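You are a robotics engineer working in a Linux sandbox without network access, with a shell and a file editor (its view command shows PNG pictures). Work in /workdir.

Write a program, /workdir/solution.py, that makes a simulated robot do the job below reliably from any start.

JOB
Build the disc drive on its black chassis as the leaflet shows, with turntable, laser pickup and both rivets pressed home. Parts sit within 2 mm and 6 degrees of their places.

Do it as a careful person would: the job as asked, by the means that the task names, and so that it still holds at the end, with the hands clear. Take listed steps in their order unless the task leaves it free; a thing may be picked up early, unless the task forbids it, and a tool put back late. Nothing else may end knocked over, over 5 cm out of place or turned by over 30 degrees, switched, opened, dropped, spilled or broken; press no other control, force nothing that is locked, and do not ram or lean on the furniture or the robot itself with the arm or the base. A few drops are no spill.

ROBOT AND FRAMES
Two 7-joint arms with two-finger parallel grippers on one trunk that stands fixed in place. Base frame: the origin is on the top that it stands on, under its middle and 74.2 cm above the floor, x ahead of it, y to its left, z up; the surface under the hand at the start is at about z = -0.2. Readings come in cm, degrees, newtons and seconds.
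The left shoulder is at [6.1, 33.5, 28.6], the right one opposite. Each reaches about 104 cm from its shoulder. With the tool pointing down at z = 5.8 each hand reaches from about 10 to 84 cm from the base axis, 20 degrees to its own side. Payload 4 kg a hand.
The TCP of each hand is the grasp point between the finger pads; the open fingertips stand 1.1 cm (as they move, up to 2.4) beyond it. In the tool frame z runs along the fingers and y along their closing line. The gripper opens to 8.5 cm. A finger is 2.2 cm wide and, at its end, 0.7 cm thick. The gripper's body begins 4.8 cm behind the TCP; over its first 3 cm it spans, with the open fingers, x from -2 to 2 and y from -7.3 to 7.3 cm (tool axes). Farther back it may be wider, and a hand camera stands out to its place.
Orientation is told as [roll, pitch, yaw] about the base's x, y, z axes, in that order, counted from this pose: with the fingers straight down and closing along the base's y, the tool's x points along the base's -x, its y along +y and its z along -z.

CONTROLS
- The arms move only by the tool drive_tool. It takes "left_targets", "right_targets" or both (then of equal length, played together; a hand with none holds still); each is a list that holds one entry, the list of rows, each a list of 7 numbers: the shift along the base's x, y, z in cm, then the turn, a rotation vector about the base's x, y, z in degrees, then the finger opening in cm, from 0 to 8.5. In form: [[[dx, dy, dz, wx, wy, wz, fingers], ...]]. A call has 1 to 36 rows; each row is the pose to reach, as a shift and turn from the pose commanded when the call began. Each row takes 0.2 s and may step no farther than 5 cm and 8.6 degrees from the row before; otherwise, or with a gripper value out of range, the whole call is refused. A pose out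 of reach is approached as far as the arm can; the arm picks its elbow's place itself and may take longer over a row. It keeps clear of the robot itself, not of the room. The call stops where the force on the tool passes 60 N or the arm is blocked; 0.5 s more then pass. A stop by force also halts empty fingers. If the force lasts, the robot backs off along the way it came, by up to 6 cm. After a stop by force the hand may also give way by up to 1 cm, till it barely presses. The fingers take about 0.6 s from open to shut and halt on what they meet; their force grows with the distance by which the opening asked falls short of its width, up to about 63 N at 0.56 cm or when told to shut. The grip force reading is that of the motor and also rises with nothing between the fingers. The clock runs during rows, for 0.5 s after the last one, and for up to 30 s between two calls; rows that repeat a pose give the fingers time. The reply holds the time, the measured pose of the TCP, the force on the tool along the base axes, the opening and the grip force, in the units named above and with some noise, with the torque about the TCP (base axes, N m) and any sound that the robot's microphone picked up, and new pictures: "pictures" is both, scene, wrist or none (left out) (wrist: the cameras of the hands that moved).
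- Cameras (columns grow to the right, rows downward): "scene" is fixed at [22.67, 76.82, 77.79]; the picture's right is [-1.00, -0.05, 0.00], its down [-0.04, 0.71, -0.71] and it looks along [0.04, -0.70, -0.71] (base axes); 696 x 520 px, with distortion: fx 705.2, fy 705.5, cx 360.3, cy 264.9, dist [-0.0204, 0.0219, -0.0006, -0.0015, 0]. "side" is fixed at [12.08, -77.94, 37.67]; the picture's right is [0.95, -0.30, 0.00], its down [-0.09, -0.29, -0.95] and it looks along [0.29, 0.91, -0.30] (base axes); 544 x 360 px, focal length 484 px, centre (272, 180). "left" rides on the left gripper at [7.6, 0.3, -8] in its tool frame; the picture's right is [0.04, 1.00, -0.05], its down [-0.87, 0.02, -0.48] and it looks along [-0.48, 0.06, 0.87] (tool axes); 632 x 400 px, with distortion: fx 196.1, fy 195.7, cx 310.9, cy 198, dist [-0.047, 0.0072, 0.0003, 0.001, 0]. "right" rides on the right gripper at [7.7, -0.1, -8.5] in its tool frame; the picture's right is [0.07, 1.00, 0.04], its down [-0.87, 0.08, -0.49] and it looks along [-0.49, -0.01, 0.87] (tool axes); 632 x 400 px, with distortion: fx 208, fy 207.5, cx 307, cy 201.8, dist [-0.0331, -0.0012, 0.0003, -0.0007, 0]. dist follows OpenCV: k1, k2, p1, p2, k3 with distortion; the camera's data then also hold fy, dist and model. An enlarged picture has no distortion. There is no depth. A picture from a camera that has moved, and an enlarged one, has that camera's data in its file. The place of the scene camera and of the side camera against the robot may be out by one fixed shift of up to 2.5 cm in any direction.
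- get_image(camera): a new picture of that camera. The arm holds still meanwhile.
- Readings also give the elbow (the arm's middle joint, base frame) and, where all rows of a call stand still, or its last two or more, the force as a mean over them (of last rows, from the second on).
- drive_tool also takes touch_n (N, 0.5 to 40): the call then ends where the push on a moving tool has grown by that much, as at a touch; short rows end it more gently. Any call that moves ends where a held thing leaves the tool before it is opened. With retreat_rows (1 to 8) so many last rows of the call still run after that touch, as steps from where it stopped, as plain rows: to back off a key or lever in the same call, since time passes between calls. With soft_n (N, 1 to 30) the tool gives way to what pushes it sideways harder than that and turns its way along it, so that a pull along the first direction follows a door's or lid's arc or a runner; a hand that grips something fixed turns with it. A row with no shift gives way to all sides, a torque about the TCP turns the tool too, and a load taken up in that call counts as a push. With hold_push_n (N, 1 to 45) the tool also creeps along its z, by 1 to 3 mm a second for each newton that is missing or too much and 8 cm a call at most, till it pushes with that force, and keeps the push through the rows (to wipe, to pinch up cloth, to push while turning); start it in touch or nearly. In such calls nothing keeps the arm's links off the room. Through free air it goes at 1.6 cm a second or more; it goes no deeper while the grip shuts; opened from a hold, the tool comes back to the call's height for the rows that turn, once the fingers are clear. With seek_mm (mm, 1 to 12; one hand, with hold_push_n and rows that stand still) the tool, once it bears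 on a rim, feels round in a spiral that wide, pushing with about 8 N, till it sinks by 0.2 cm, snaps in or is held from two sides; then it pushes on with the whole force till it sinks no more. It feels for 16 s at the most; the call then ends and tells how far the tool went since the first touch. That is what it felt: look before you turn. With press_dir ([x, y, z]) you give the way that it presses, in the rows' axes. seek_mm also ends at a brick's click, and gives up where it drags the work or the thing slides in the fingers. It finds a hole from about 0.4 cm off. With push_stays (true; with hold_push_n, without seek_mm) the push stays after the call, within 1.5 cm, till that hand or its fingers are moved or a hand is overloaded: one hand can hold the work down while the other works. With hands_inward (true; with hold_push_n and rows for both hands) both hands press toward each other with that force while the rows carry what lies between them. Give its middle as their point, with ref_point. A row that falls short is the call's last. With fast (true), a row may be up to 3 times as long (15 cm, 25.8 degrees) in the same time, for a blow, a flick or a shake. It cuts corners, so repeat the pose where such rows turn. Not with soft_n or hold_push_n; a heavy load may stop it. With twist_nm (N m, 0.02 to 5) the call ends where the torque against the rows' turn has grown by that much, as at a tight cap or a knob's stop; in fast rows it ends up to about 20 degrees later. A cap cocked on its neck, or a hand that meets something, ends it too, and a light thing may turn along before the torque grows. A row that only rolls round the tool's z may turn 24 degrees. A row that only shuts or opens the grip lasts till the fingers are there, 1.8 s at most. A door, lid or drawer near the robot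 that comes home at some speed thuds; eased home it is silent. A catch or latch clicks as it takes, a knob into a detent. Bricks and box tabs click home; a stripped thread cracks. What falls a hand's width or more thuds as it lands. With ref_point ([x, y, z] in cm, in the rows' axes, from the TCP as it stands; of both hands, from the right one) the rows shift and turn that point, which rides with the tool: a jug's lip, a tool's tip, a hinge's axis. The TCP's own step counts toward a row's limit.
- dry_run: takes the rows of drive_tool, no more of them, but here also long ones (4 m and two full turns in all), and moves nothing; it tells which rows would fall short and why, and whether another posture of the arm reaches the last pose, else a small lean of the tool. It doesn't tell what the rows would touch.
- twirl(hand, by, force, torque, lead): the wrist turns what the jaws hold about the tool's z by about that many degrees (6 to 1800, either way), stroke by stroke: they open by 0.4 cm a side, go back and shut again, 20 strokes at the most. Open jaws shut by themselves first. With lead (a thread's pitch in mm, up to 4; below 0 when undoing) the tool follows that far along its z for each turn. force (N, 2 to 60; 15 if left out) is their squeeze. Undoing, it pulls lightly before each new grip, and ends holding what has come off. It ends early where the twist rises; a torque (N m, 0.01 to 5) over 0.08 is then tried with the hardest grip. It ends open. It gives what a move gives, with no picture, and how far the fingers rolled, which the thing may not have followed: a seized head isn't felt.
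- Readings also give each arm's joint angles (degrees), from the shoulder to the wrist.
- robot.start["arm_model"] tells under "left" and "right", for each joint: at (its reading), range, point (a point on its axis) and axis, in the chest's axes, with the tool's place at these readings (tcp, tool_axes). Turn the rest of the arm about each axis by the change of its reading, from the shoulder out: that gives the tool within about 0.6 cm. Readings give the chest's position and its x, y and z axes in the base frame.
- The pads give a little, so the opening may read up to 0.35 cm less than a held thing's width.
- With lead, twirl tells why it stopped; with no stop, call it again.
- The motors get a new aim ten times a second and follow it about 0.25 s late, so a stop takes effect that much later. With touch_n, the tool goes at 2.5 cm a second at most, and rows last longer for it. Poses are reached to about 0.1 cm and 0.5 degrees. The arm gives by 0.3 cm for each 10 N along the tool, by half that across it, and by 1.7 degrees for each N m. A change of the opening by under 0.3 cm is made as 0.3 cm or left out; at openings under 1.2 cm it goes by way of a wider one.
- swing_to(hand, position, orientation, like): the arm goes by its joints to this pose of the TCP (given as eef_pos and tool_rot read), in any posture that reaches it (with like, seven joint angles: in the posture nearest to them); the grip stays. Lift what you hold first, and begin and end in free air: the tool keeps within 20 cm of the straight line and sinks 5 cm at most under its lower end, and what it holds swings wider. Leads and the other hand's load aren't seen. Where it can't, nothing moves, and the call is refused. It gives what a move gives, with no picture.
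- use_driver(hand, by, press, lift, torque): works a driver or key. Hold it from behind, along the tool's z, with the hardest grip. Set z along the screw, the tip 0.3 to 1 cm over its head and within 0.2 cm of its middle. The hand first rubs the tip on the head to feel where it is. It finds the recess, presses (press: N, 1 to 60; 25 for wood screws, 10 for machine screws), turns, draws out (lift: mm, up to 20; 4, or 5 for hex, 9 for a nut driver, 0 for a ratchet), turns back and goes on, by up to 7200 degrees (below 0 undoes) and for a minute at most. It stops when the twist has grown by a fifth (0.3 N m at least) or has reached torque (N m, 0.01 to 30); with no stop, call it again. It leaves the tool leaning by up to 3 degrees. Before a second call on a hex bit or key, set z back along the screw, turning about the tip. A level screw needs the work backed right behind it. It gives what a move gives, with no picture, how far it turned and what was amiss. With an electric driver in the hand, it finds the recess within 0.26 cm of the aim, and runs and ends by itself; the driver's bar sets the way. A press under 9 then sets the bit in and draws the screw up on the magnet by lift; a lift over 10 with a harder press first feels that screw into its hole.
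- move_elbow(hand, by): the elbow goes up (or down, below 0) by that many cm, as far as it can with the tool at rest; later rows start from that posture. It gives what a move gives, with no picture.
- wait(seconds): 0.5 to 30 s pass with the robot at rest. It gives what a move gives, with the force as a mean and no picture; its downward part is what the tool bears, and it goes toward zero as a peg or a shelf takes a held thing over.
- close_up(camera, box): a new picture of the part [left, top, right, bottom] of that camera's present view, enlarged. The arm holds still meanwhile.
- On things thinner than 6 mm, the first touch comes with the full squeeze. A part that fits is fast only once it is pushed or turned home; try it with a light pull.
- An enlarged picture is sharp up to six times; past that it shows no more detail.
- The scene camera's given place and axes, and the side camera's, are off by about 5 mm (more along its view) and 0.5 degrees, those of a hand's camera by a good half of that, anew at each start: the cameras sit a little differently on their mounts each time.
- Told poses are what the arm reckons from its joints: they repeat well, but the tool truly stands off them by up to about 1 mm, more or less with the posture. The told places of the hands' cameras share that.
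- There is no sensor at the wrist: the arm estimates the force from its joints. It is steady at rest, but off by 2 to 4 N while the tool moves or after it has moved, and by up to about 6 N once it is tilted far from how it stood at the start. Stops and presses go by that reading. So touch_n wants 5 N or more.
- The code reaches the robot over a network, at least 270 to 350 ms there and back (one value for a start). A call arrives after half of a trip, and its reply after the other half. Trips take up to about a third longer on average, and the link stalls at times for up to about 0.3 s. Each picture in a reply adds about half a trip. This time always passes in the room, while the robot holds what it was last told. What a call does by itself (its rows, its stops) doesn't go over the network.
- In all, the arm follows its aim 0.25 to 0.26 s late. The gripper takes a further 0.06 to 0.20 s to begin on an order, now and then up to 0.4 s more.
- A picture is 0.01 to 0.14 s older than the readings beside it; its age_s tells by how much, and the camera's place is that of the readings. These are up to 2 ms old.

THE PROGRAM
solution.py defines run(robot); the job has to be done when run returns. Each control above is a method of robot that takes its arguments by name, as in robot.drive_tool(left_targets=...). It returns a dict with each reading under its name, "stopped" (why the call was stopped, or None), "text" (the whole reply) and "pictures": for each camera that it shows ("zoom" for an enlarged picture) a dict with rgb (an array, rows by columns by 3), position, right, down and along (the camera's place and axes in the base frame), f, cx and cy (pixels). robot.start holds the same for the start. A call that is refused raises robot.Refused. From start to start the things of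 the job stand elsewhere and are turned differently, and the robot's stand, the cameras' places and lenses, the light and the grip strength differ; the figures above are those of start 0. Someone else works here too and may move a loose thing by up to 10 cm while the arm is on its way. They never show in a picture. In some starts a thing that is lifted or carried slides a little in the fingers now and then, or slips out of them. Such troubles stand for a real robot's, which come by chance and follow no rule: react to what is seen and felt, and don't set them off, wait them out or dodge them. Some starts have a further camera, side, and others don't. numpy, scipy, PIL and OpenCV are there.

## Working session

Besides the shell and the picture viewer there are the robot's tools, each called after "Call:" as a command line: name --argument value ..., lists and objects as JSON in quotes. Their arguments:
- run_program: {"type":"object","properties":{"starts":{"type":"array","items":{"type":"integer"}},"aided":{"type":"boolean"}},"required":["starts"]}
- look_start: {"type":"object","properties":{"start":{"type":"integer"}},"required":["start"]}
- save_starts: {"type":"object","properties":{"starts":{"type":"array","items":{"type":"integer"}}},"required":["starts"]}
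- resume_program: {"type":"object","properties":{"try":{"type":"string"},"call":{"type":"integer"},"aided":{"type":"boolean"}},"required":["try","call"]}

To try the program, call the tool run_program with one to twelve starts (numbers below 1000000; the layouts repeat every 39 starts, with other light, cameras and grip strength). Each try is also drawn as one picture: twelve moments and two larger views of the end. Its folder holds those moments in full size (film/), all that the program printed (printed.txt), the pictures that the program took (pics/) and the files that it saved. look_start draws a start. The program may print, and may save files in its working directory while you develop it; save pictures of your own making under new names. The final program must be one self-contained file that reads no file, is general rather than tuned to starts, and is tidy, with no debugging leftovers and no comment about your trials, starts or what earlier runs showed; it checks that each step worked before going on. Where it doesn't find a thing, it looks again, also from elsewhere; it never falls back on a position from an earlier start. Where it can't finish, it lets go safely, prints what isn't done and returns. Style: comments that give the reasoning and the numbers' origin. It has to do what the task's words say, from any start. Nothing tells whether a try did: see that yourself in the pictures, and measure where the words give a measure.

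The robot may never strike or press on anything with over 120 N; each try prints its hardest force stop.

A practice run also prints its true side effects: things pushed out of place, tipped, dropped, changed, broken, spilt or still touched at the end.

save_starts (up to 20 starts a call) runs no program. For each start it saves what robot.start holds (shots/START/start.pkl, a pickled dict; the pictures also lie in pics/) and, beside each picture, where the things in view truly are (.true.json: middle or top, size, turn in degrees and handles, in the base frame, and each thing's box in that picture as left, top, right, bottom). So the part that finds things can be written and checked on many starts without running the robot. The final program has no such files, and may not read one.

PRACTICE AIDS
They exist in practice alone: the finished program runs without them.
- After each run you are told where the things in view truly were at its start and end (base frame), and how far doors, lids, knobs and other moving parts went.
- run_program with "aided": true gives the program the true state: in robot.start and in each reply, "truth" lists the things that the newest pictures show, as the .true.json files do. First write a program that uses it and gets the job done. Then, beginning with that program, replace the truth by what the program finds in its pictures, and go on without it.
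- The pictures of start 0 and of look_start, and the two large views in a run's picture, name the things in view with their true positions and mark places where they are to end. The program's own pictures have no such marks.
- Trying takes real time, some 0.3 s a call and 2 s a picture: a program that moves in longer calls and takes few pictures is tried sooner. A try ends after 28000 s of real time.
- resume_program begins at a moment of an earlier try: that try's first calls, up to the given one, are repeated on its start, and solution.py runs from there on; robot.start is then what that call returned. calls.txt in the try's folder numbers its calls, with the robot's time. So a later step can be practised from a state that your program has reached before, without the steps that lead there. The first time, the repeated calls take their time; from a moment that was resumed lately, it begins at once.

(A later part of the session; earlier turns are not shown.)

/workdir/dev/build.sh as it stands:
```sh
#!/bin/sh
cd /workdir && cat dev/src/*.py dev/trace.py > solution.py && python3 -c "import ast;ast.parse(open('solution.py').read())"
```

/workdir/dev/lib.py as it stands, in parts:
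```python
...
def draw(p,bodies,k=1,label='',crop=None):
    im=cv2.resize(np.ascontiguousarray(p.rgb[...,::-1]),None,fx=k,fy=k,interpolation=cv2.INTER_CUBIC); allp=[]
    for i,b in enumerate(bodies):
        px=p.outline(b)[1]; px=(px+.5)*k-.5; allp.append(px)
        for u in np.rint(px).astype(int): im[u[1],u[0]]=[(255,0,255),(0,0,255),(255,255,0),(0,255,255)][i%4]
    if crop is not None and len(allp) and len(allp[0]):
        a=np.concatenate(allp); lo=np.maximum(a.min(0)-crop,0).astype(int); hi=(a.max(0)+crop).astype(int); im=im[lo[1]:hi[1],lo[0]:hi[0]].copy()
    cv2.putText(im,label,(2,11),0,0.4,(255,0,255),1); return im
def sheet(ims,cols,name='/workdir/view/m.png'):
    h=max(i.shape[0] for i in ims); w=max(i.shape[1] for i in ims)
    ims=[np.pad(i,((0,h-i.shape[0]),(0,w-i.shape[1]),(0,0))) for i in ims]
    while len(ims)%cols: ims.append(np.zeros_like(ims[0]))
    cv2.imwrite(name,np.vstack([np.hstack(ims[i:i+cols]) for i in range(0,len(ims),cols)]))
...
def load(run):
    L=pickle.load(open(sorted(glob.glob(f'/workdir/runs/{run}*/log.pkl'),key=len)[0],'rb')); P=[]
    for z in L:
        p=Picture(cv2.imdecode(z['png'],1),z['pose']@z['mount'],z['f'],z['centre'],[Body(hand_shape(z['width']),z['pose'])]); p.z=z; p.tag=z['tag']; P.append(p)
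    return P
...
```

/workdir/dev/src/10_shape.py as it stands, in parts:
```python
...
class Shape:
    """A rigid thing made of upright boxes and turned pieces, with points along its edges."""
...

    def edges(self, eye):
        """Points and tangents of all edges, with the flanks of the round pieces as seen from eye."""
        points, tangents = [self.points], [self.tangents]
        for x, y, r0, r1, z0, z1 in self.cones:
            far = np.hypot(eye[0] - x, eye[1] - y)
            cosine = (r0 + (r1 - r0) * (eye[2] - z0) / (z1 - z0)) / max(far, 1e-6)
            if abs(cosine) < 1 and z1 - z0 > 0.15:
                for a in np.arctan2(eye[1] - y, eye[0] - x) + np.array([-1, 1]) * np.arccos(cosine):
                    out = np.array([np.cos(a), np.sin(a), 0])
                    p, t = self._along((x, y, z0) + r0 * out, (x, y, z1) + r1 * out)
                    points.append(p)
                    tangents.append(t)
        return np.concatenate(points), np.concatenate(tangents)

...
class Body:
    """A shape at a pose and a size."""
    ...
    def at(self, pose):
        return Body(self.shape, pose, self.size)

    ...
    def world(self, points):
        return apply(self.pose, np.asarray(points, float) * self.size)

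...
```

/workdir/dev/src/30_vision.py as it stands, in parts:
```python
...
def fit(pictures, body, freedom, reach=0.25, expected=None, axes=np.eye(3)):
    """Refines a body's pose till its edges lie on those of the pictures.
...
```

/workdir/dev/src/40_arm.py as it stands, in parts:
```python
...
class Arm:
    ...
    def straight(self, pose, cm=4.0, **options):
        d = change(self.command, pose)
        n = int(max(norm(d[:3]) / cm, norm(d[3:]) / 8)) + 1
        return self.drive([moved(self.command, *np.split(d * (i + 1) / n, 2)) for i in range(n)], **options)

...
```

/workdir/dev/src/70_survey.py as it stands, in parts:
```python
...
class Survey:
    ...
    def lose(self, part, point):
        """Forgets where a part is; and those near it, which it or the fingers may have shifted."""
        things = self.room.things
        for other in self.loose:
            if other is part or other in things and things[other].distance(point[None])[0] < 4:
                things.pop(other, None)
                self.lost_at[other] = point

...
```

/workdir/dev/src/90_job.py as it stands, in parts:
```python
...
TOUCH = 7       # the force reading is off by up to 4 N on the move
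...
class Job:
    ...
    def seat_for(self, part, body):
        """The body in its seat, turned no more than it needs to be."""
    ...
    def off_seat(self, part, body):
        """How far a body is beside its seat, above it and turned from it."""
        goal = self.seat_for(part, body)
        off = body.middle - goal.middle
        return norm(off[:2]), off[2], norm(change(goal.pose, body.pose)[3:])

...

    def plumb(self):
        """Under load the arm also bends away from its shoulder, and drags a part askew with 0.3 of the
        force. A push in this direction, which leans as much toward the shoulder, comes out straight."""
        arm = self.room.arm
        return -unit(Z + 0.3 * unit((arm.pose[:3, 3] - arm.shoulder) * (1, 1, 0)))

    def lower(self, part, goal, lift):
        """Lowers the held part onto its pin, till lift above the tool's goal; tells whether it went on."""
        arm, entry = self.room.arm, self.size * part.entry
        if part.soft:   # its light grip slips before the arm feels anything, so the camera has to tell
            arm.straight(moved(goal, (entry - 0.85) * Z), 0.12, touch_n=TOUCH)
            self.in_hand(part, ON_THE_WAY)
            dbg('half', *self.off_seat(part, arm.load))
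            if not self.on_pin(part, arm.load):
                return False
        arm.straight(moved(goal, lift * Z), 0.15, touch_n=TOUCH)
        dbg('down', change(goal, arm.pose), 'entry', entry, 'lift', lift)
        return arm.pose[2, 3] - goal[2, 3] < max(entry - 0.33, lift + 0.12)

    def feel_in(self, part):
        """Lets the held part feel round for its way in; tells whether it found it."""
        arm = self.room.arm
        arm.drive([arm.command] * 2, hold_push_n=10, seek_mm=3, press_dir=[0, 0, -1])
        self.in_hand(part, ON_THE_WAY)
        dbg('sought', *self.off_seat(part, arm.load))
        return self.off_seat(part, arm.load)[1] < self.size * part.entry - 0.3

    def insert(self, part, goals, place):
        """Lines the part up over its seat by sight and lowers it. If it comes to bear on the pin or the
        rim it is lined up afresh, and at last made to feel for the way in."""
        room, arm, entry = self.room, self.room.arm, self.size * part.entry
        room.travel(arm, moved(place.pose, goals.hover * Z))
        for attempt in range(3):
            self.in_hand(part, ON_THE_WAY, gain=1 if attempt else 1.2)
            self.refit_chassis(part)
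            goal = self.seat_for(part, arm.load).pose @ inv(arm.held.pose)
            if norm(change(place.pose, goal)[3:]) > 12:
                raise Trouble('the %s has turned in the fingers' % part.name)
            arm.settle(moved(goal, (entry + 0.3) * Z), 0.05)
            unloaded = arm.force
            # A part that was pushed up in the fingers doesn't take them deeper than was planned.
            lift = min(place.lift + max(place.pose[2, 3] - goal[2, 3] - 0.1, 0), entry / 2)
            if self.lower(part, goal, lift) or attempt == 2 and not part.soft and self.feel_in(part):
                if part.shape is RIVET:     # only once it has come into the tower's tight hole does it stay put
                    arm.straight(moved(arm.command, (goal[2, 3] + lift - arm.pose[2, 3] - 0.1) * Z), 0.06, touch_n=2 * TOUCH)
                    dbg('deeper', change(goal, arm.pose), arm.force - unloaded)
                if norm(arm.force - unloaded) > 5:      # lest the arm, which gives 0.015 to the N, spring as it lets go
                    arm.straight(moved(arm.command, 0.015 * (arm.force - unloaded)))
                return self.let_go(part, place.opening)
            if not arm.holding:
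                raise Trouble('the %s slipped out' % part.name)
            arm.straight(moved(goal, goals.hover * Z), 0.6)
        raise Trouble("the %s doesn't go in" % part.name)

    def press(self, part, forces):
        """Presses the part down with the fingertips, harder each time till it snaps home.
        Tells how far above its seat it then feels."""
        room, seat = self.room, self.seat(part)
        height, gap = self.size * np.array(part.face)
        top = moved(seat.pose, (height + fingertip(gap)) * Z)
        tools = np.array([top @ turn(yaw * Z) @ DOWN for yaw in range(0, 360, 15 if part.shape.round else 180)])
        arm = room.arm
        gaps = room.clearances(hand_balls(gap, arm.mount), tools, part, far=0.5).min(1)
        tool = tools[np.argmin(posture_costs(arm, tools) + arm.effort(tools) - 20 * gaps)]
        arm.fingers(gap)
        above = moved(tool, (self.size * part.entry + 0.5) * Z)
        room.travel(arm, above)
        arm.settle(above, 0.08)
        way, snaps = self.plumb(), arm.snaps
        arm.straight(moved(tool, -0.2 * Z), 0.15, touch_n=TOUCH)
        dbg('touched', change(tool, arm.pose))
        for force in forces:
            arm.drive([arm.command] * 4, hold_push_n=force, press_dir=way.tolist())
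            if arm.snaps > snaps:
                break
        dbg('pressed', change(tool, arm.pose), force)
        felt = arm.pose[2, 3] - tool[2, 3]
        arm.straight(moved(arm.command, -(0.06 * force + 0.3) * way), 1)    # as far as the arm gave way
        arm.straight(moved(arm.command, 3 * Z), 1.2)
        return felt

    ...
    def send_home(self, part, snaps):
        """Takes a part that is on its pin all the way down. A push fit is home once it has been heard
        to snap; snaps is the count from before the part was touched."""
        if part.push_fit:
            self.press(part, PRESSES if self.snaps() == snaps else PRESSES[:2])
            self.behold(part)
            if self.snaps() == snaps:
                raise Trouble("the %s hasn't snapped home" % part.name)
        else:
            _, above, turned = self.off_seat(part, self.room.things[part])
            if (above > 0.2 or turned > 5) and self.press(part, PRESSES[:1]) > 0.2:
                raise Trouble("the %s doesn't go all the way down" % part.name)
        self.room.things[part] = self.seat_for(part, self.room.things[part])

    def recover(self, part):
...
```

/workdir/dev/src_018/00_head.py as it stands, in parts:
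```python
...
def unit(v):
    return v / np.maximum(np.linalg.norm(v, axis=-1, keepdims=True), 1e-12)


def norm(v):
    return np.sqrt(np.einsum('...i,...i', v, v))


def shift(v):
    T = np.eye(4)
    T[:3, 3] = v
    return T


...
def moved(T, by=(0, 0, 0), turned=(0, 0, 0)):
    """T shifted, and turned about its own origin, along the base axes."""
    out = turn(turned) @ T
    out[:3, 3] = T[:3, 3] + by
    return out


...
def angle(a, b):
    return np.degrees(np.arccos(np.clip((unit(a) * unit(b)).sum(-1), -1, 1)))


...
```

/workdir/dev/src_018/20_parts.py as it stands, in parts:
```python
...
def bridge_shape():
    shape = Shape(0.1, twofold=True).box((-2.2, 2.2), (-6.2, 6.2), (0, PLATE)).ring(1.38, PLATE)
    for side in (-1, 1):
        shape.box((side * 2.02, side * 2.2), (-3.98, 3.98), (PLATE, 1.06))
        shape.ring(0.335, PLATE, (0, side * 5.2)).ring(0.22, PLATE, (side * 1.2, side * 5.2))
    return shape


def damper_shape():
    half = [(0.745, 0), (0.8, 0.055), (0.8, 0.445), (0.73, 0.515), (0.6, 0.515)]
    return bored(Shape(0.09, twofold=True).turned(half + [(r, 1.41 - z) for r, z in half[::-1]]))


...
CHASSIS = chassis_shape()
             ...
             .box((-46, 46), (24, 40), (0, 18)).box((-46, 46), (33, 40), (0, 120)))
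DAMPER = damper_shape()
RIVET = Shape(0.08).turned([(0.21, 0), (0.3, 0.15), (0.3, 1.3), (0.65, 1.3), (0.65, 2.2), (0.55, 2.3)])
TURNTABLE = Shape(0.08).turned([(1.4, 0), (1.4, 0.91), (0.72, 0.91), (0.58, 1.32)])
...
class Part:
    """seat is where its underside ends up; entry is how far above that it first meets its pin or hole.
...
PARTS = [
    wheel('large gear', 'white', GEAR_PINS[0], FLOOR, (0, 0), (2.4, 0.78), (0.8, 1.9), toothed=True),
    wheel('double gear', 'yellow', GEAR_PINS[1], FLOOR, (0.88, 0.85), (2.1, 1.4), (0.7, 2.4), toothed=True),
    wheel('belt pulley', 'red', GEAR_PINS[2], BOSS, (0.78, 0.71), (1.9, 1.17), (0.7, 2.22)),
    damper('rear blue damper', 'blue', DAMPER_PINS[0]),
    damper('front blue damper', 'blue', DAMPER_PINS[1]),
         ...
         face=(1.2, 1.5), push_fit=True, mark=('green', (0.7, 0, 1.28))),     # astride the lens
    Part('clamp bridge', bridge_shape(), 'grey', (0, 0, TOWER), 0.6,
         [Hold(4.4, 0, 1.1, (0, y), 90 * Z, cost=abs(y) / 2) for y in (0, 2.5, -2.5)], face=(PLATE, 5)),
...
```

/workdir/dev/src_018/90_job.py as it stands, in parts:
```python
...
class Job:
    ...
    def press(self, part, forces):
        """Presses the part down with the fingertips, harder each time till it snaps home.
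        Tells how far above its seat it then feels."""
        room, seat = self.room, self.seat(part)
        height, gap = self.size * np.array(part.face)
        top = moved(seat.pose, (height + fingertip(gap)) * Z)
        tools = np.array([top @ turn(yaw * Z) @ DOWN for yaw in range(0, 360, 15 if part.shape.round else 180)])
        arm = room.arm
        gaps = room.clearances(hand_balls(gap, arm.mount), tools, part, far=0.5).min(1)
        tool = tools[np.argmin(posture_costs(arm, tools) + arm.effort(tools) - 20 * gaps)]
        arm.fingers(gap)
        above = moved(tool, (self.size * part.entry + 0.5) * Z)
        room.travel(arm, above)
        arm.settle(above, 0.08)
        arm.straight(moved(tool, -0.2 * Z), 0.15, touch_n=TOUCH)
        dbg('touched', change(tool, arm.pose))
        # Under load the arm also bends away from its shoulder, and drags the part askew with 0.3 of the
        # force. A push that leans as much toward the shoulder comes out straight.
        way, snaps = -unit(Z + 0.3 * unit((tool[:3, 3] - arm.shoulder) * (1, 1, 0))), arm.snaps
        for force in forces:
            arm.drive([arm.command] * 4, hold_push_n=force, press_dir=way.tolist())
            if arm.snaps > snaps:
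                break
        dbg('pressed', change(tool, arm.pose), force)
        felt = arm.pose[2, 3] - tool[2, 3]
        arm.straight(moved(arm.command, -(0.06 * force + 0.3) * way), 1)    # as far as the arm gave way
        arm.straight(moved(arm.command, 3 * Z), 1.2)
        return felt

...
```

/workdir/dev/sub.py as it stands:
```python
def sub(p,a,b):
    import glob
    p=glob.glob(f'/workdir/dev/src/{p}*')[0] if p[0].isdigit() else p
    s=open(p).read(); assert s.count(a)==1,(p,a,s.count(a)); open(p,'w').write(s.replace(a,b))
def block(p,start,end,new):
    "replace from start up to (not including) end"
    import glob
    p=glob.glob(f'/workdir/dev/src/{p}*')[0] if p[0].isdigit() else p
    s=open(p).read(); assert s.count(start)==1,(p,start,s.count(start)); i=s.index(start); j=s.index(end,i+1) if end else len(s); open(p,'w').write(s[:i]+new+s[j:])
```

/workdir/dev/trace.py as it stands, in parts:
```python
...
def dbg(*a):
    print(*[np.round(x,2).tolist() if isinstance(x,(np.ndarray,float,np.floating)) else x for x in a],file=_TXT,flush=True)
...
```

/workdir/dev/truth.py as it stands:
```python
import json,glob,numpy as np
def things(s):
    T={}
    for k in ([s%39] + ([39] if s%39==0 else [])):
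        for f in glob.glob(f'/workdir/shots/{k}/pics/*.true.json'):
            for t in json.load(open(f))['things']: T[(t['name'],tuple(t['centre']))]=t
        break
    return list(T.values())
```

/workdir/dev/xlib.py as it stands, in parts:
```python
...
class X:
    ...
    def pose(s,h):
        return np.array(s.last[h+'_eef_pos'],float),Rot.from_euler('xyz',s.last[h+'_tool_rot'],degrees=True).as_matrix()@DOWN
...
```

```bash
cd /workdir && cat > /tmp/t.py <<'E'
exec(open('dev/lib.py').read())
import copy
BR=PARTS[-4]; CL=PARTS[-3]
def joined(a,b,off):
    s=Shape(a.spacing); x,y,z=off
    s.boxes=np.r_[a.boxes,b.boxes+np.r_[off,off]]; s.cones=np.r_[a.cones,b.cones+(x,y,0,0,z,z)]; s.points=np.r_[a.points,b.points+off]; s.tangents=np.r_[a.tangents,b.tangents]; return s
CB=joined(CHASSIS,BR.shape,np.array(BR.seat))
ims=[]
for s in (79,80,81,89,90,91,98,87):
    P=load('018_start%d'%s)
    for i,p in enumerate(P):
        if 'rivet:refit' in p.tag:
            ch=Body(CHASSIS,*p.z['bodies'][0]); rv=Body(RIVET,*P[i-1].z['bodies'][0])
            seat=lambda part,c=ch: Body(part.shape,c.pose@shift(c.size*np.array(part.seat)),c.size)
            hole=np.array((PARTS[-2] if 'rear' in p.tag else PARTS[-1]).seat)+(0,0,1.3)
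            p.blockers+=[rv]+[seat(q) for q in PARTS[:-2] if q is not BR]
            fc=fit([p],Body(CB,ch.pose,ch.size),(0.3,0.3,0.1,0.1,0.1,1),0.25)
            p.blockers+=[ch]
            fb=fit([p],seat(BR),(0.3,0.3,0.1,0.1,0.1,1),0.25)
            print(s,p.z['n'],'lean %.0f'%angle(p.z['pose'][:3,2],-Z),'bridge %.2f %.0f'%(fb.match,fb.score),fb.body.world(hole-BR.seat)-ch.world(hole),'both %.2f %.0f'%(fc.match,fc.score),fc.body.world(hole)-ch.world(hole))
            if s in(98,80,91) and len(ims)<4 and (s!=98 or p.z['n']>450): ims.append(draw(p,[fb.body],1.3,str(s)))
sheet(ims,2)
E
python3 /tmp/t.py
```

```text
79 449 lean 78 bridge 0.72 68 [-0.08  0.02 -0.01] both 0.65 144 [-0.03  0.09  0.05]
79 497 lean 78 bridge 0.75 118 [ 0.03 -0.01 -0.01] both 0.62 313 [ 0.    0.01 -0.01]
80 343 lean 24 bridge 0.70 72 [ 0.08 -0.02  0.01] both 0.63 440 [ 0.   -0.01 -0.02]
80 389 lean 36 bridge 0.67 89 [-0.13 -0.    0.03] both 0.63 388 [-0.   -0.01 -0.01]
81 372 lean 78 bridge 0.72 68 [-0.    0.01 -0.01] both 0.67 139 [ 0.   -0.02  0.01]
81 407 lean 78 bridge 0.68 91 [ 0.19 -0.08 -0.11] both 0.63 299 [ 0.   -0.01  0.01]
89 361 lean 66 bridge 0.64 96 [ 0.07 -0.13  0.02] both 0.56 136 [ 0.01 -0.01  0.02]
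89 408 lean 78 bridge 0.69 95 [ 0.07  0.   -0.08] both 0.64 314 [ 0.    0.02 -0.01]
90 413 lean 30 bridge 0.64 64 [0.22 0.03 0.1 ] both 0.60 392 [ 0.01 -0.   -0.01]
90 472 lean 36 bridge 0.63 74 [-0.05 -0.02  0.  ] both 0.58 336 [ 0.   -0.01 -0.01]
91 399 lean 78 bridge 0.70 80 [ 0.   -0.03 -0.01] both 0.65 175 [ 0.01 -0.    0.01]
91 431 lean 66 bridge 0.59 65 [-0.01 -0.01 -0.02] both 0.58 39 [ 0.    0.03 -0.03]
98 442 lean 78 bridge 0.76 102 [0.05 0.04 0.02] both 0.66 146 [ 0.03  0.07 -0.02]
98 449 lean 78 bridge 0.76 97 [0.01 0.05 0.01] both 0.68 155 [ 0.01  0.05 -0.01]
98 454 lean 78 bridge 0.75 89 [0.01 0.04 0.01] both 0.68 151 [0.   0.04 0.  ]
98 537 lean 78 bridge 0.80 76 [-0.02  0.03  0.02] both 0.69 130 [-0.01 -0.06  0.05]
98 542 lean 78 bridge 0.82 77 [-0.02  0.02  0.01] both 0.69 131 [-0.   -0.05  0.04]
98 547 lean 78 bridge 0.84 78 [-0.03  0.04  0.01] both 0.70 138 [-0.01 -0.05  0.05]
87 495 lean 36 bridge 0.71 236 [-0.03  0.04 -0.03] both 0.67 351 [-0.01  0.01 -0.02]
```

View /workdir/view/m.png

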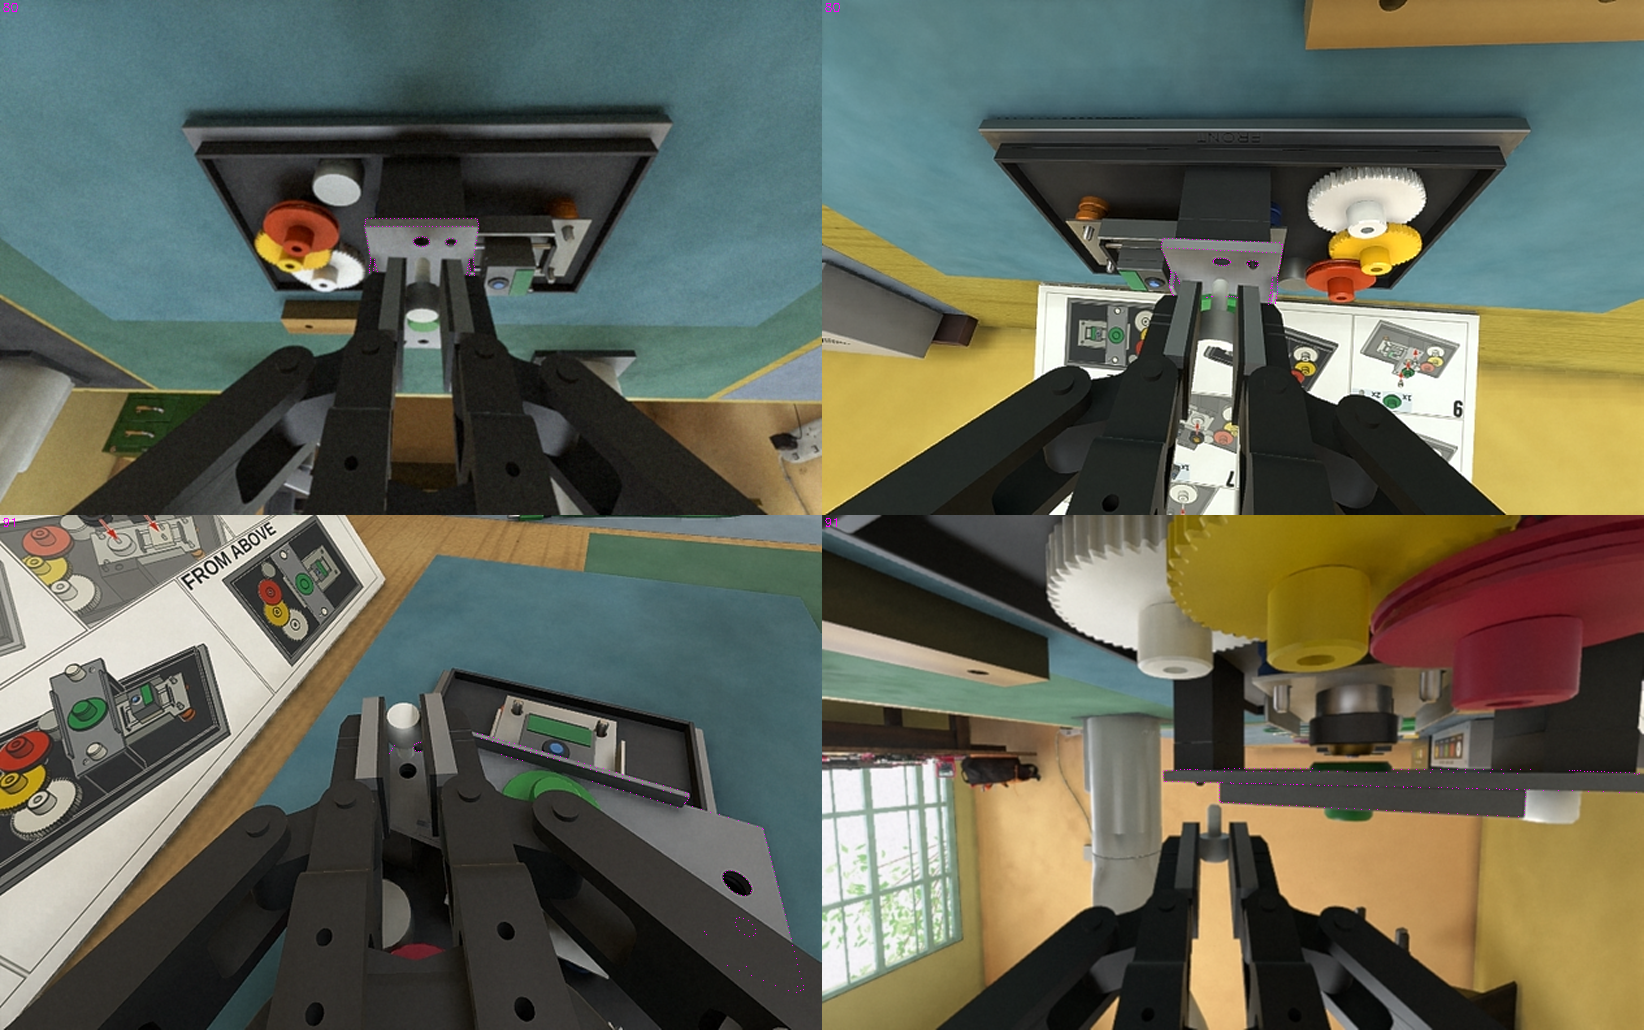

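```bash
cd /workdir && cat > /tmp/e.py <<'E'
exec(open('dev/sub.py').read())
sub('10','''    def edges(self, eye):''','''    def joined(self, other, at):
        both = Shape(self.spacing)
        both.boxes = np.r_[self.boxes, other.boxes + (*at, *at)]
        both.cones = np.r_[self.cones, other.cones + (at[0], at[1], 0, 0, at[2], at[2])]
        both.points, both.tangents = np.r_[self.points, other.points + at], np.r_[self.tangents, other.tangents]
        return both

    def edges(self, eye):''')
sub('20','''DAMPER = damper_shape()
''','''BRIDGE, DAMPER = bridge_shape(), damper_shape()
''')
sub('20',"Part('clamp bridge', bridge_shape(),","Part('clamp bridge', BRIDGE,")
sub('90','''        self.room.things[part] = self.seat_for(part, self.room.things[part])
''','''        things[part] = self.seat_for(part, things[part])
        if part.shape is BRIDGE:    # a hand that brings a rivet may see more of it than of the chassis
            things['chassis'] = Body(CHASSIS.joined(things.pop(part).shape, part.seat), things['chassis'].pose, self.size)
''')
sub('90','''        if part.push_fit:
            self.press(''','''        things = self.room.things
        if part.push_fit:
            self.press(''')
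sub('90','self.off_seat(part, self.room.things[part])','self.off_seat(part, things[part])')
sub('90','def lower(self, part, goal, lift):','def lower(self, part, goal, lift, force):')
sub('90','arm.straight(moved(goal, lift * Z), 0.15, touch_n=TOUCH)','arm.straight(moved(goal, lift * Z), 0.15, touch_n=force)')
sub('90','hold_push_n=10, seek_mm=3','hold_push_n=2 * TOUCH, seek_mm=3')
block('90','            if self.lower(part, goal, lift) or','                if norm(arm.force - unloaded) > 5','''            # A firmer push lets the chamfers guide the part; a rivet needs it for the tower's tight hole.
            force = 2 * TOUCH if part.shape is RIVET or attempt and not part.soft else TOUCH
            if self.lower(part, goal, lift, force) or attempt == 2 and not part.soft and self.feel_in(part):
                dbg('load', arm.force - unloaded)
''')
block('90','    def plumb(self):','    def lower(','')
sub('90','''        way, snaps = self.plumb(), arm.snaps
''','''        # Under load the arm also bends away from its shoulder, and drags the part askew with 0.3 of the
        # force. A push that leans as much toward the shoulder comes out straight.
        way, snaps = -unit(Z + 0.3 * unit((tool[:3, 3] - arm.shoulder) * (1, 1, 0))), arm.snaps
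''')
E
python3 /tmp/e.py && sh dev/build.sh && export OMP_NUM_THREADS=1 && (python3 dev/plantest.py 'pickup|damper' 1 13 20 & python3 dev/plantest.py 'pickup|damper' 9 29 30 ; wait)
```

```text
9 [35.9 -1.3] damp r c5 l0/0 s28 | damp r c5 l0/0 s25 | damp r c6 l0/0 s22 | damp r c5 l0/0 s18 | pick r c11 l18/0 s26 9s
1 [33.9 -9.1] damp r c6 l0/0 s19 | damp r c5 l0/0 s16 | damp r c4 l0/0 s13 | damp r c5 l0/0 s9 | pick Sr l c8 l0/0 s26 13s
20 [34.8  3.8] damp r c6 l0/0 s30 | damp r c5 l0/0 s29 | damp r c5 l0/0 s23 | damp l c6 l0/0 s27 | pick l c6 l0/0 s29 11s
29 [ 35.8 -15.5] damp r c5 l0/0 s18 | damp Sr Sr r c4 l0/0 s15 | damp r c5 l0/0 s14 | damp r c6 l0/0 s9 | pick r c8 l0/0 s17 18s
30 [34.5  3.6] damp r c5 l0/0 s30 | damp r c5 l0/0 s29 | damp Sr r c4 l0/0 s25 | damp Sr l c12 l30/30 s15 | pick l c7 l0/0 s21 26s
```

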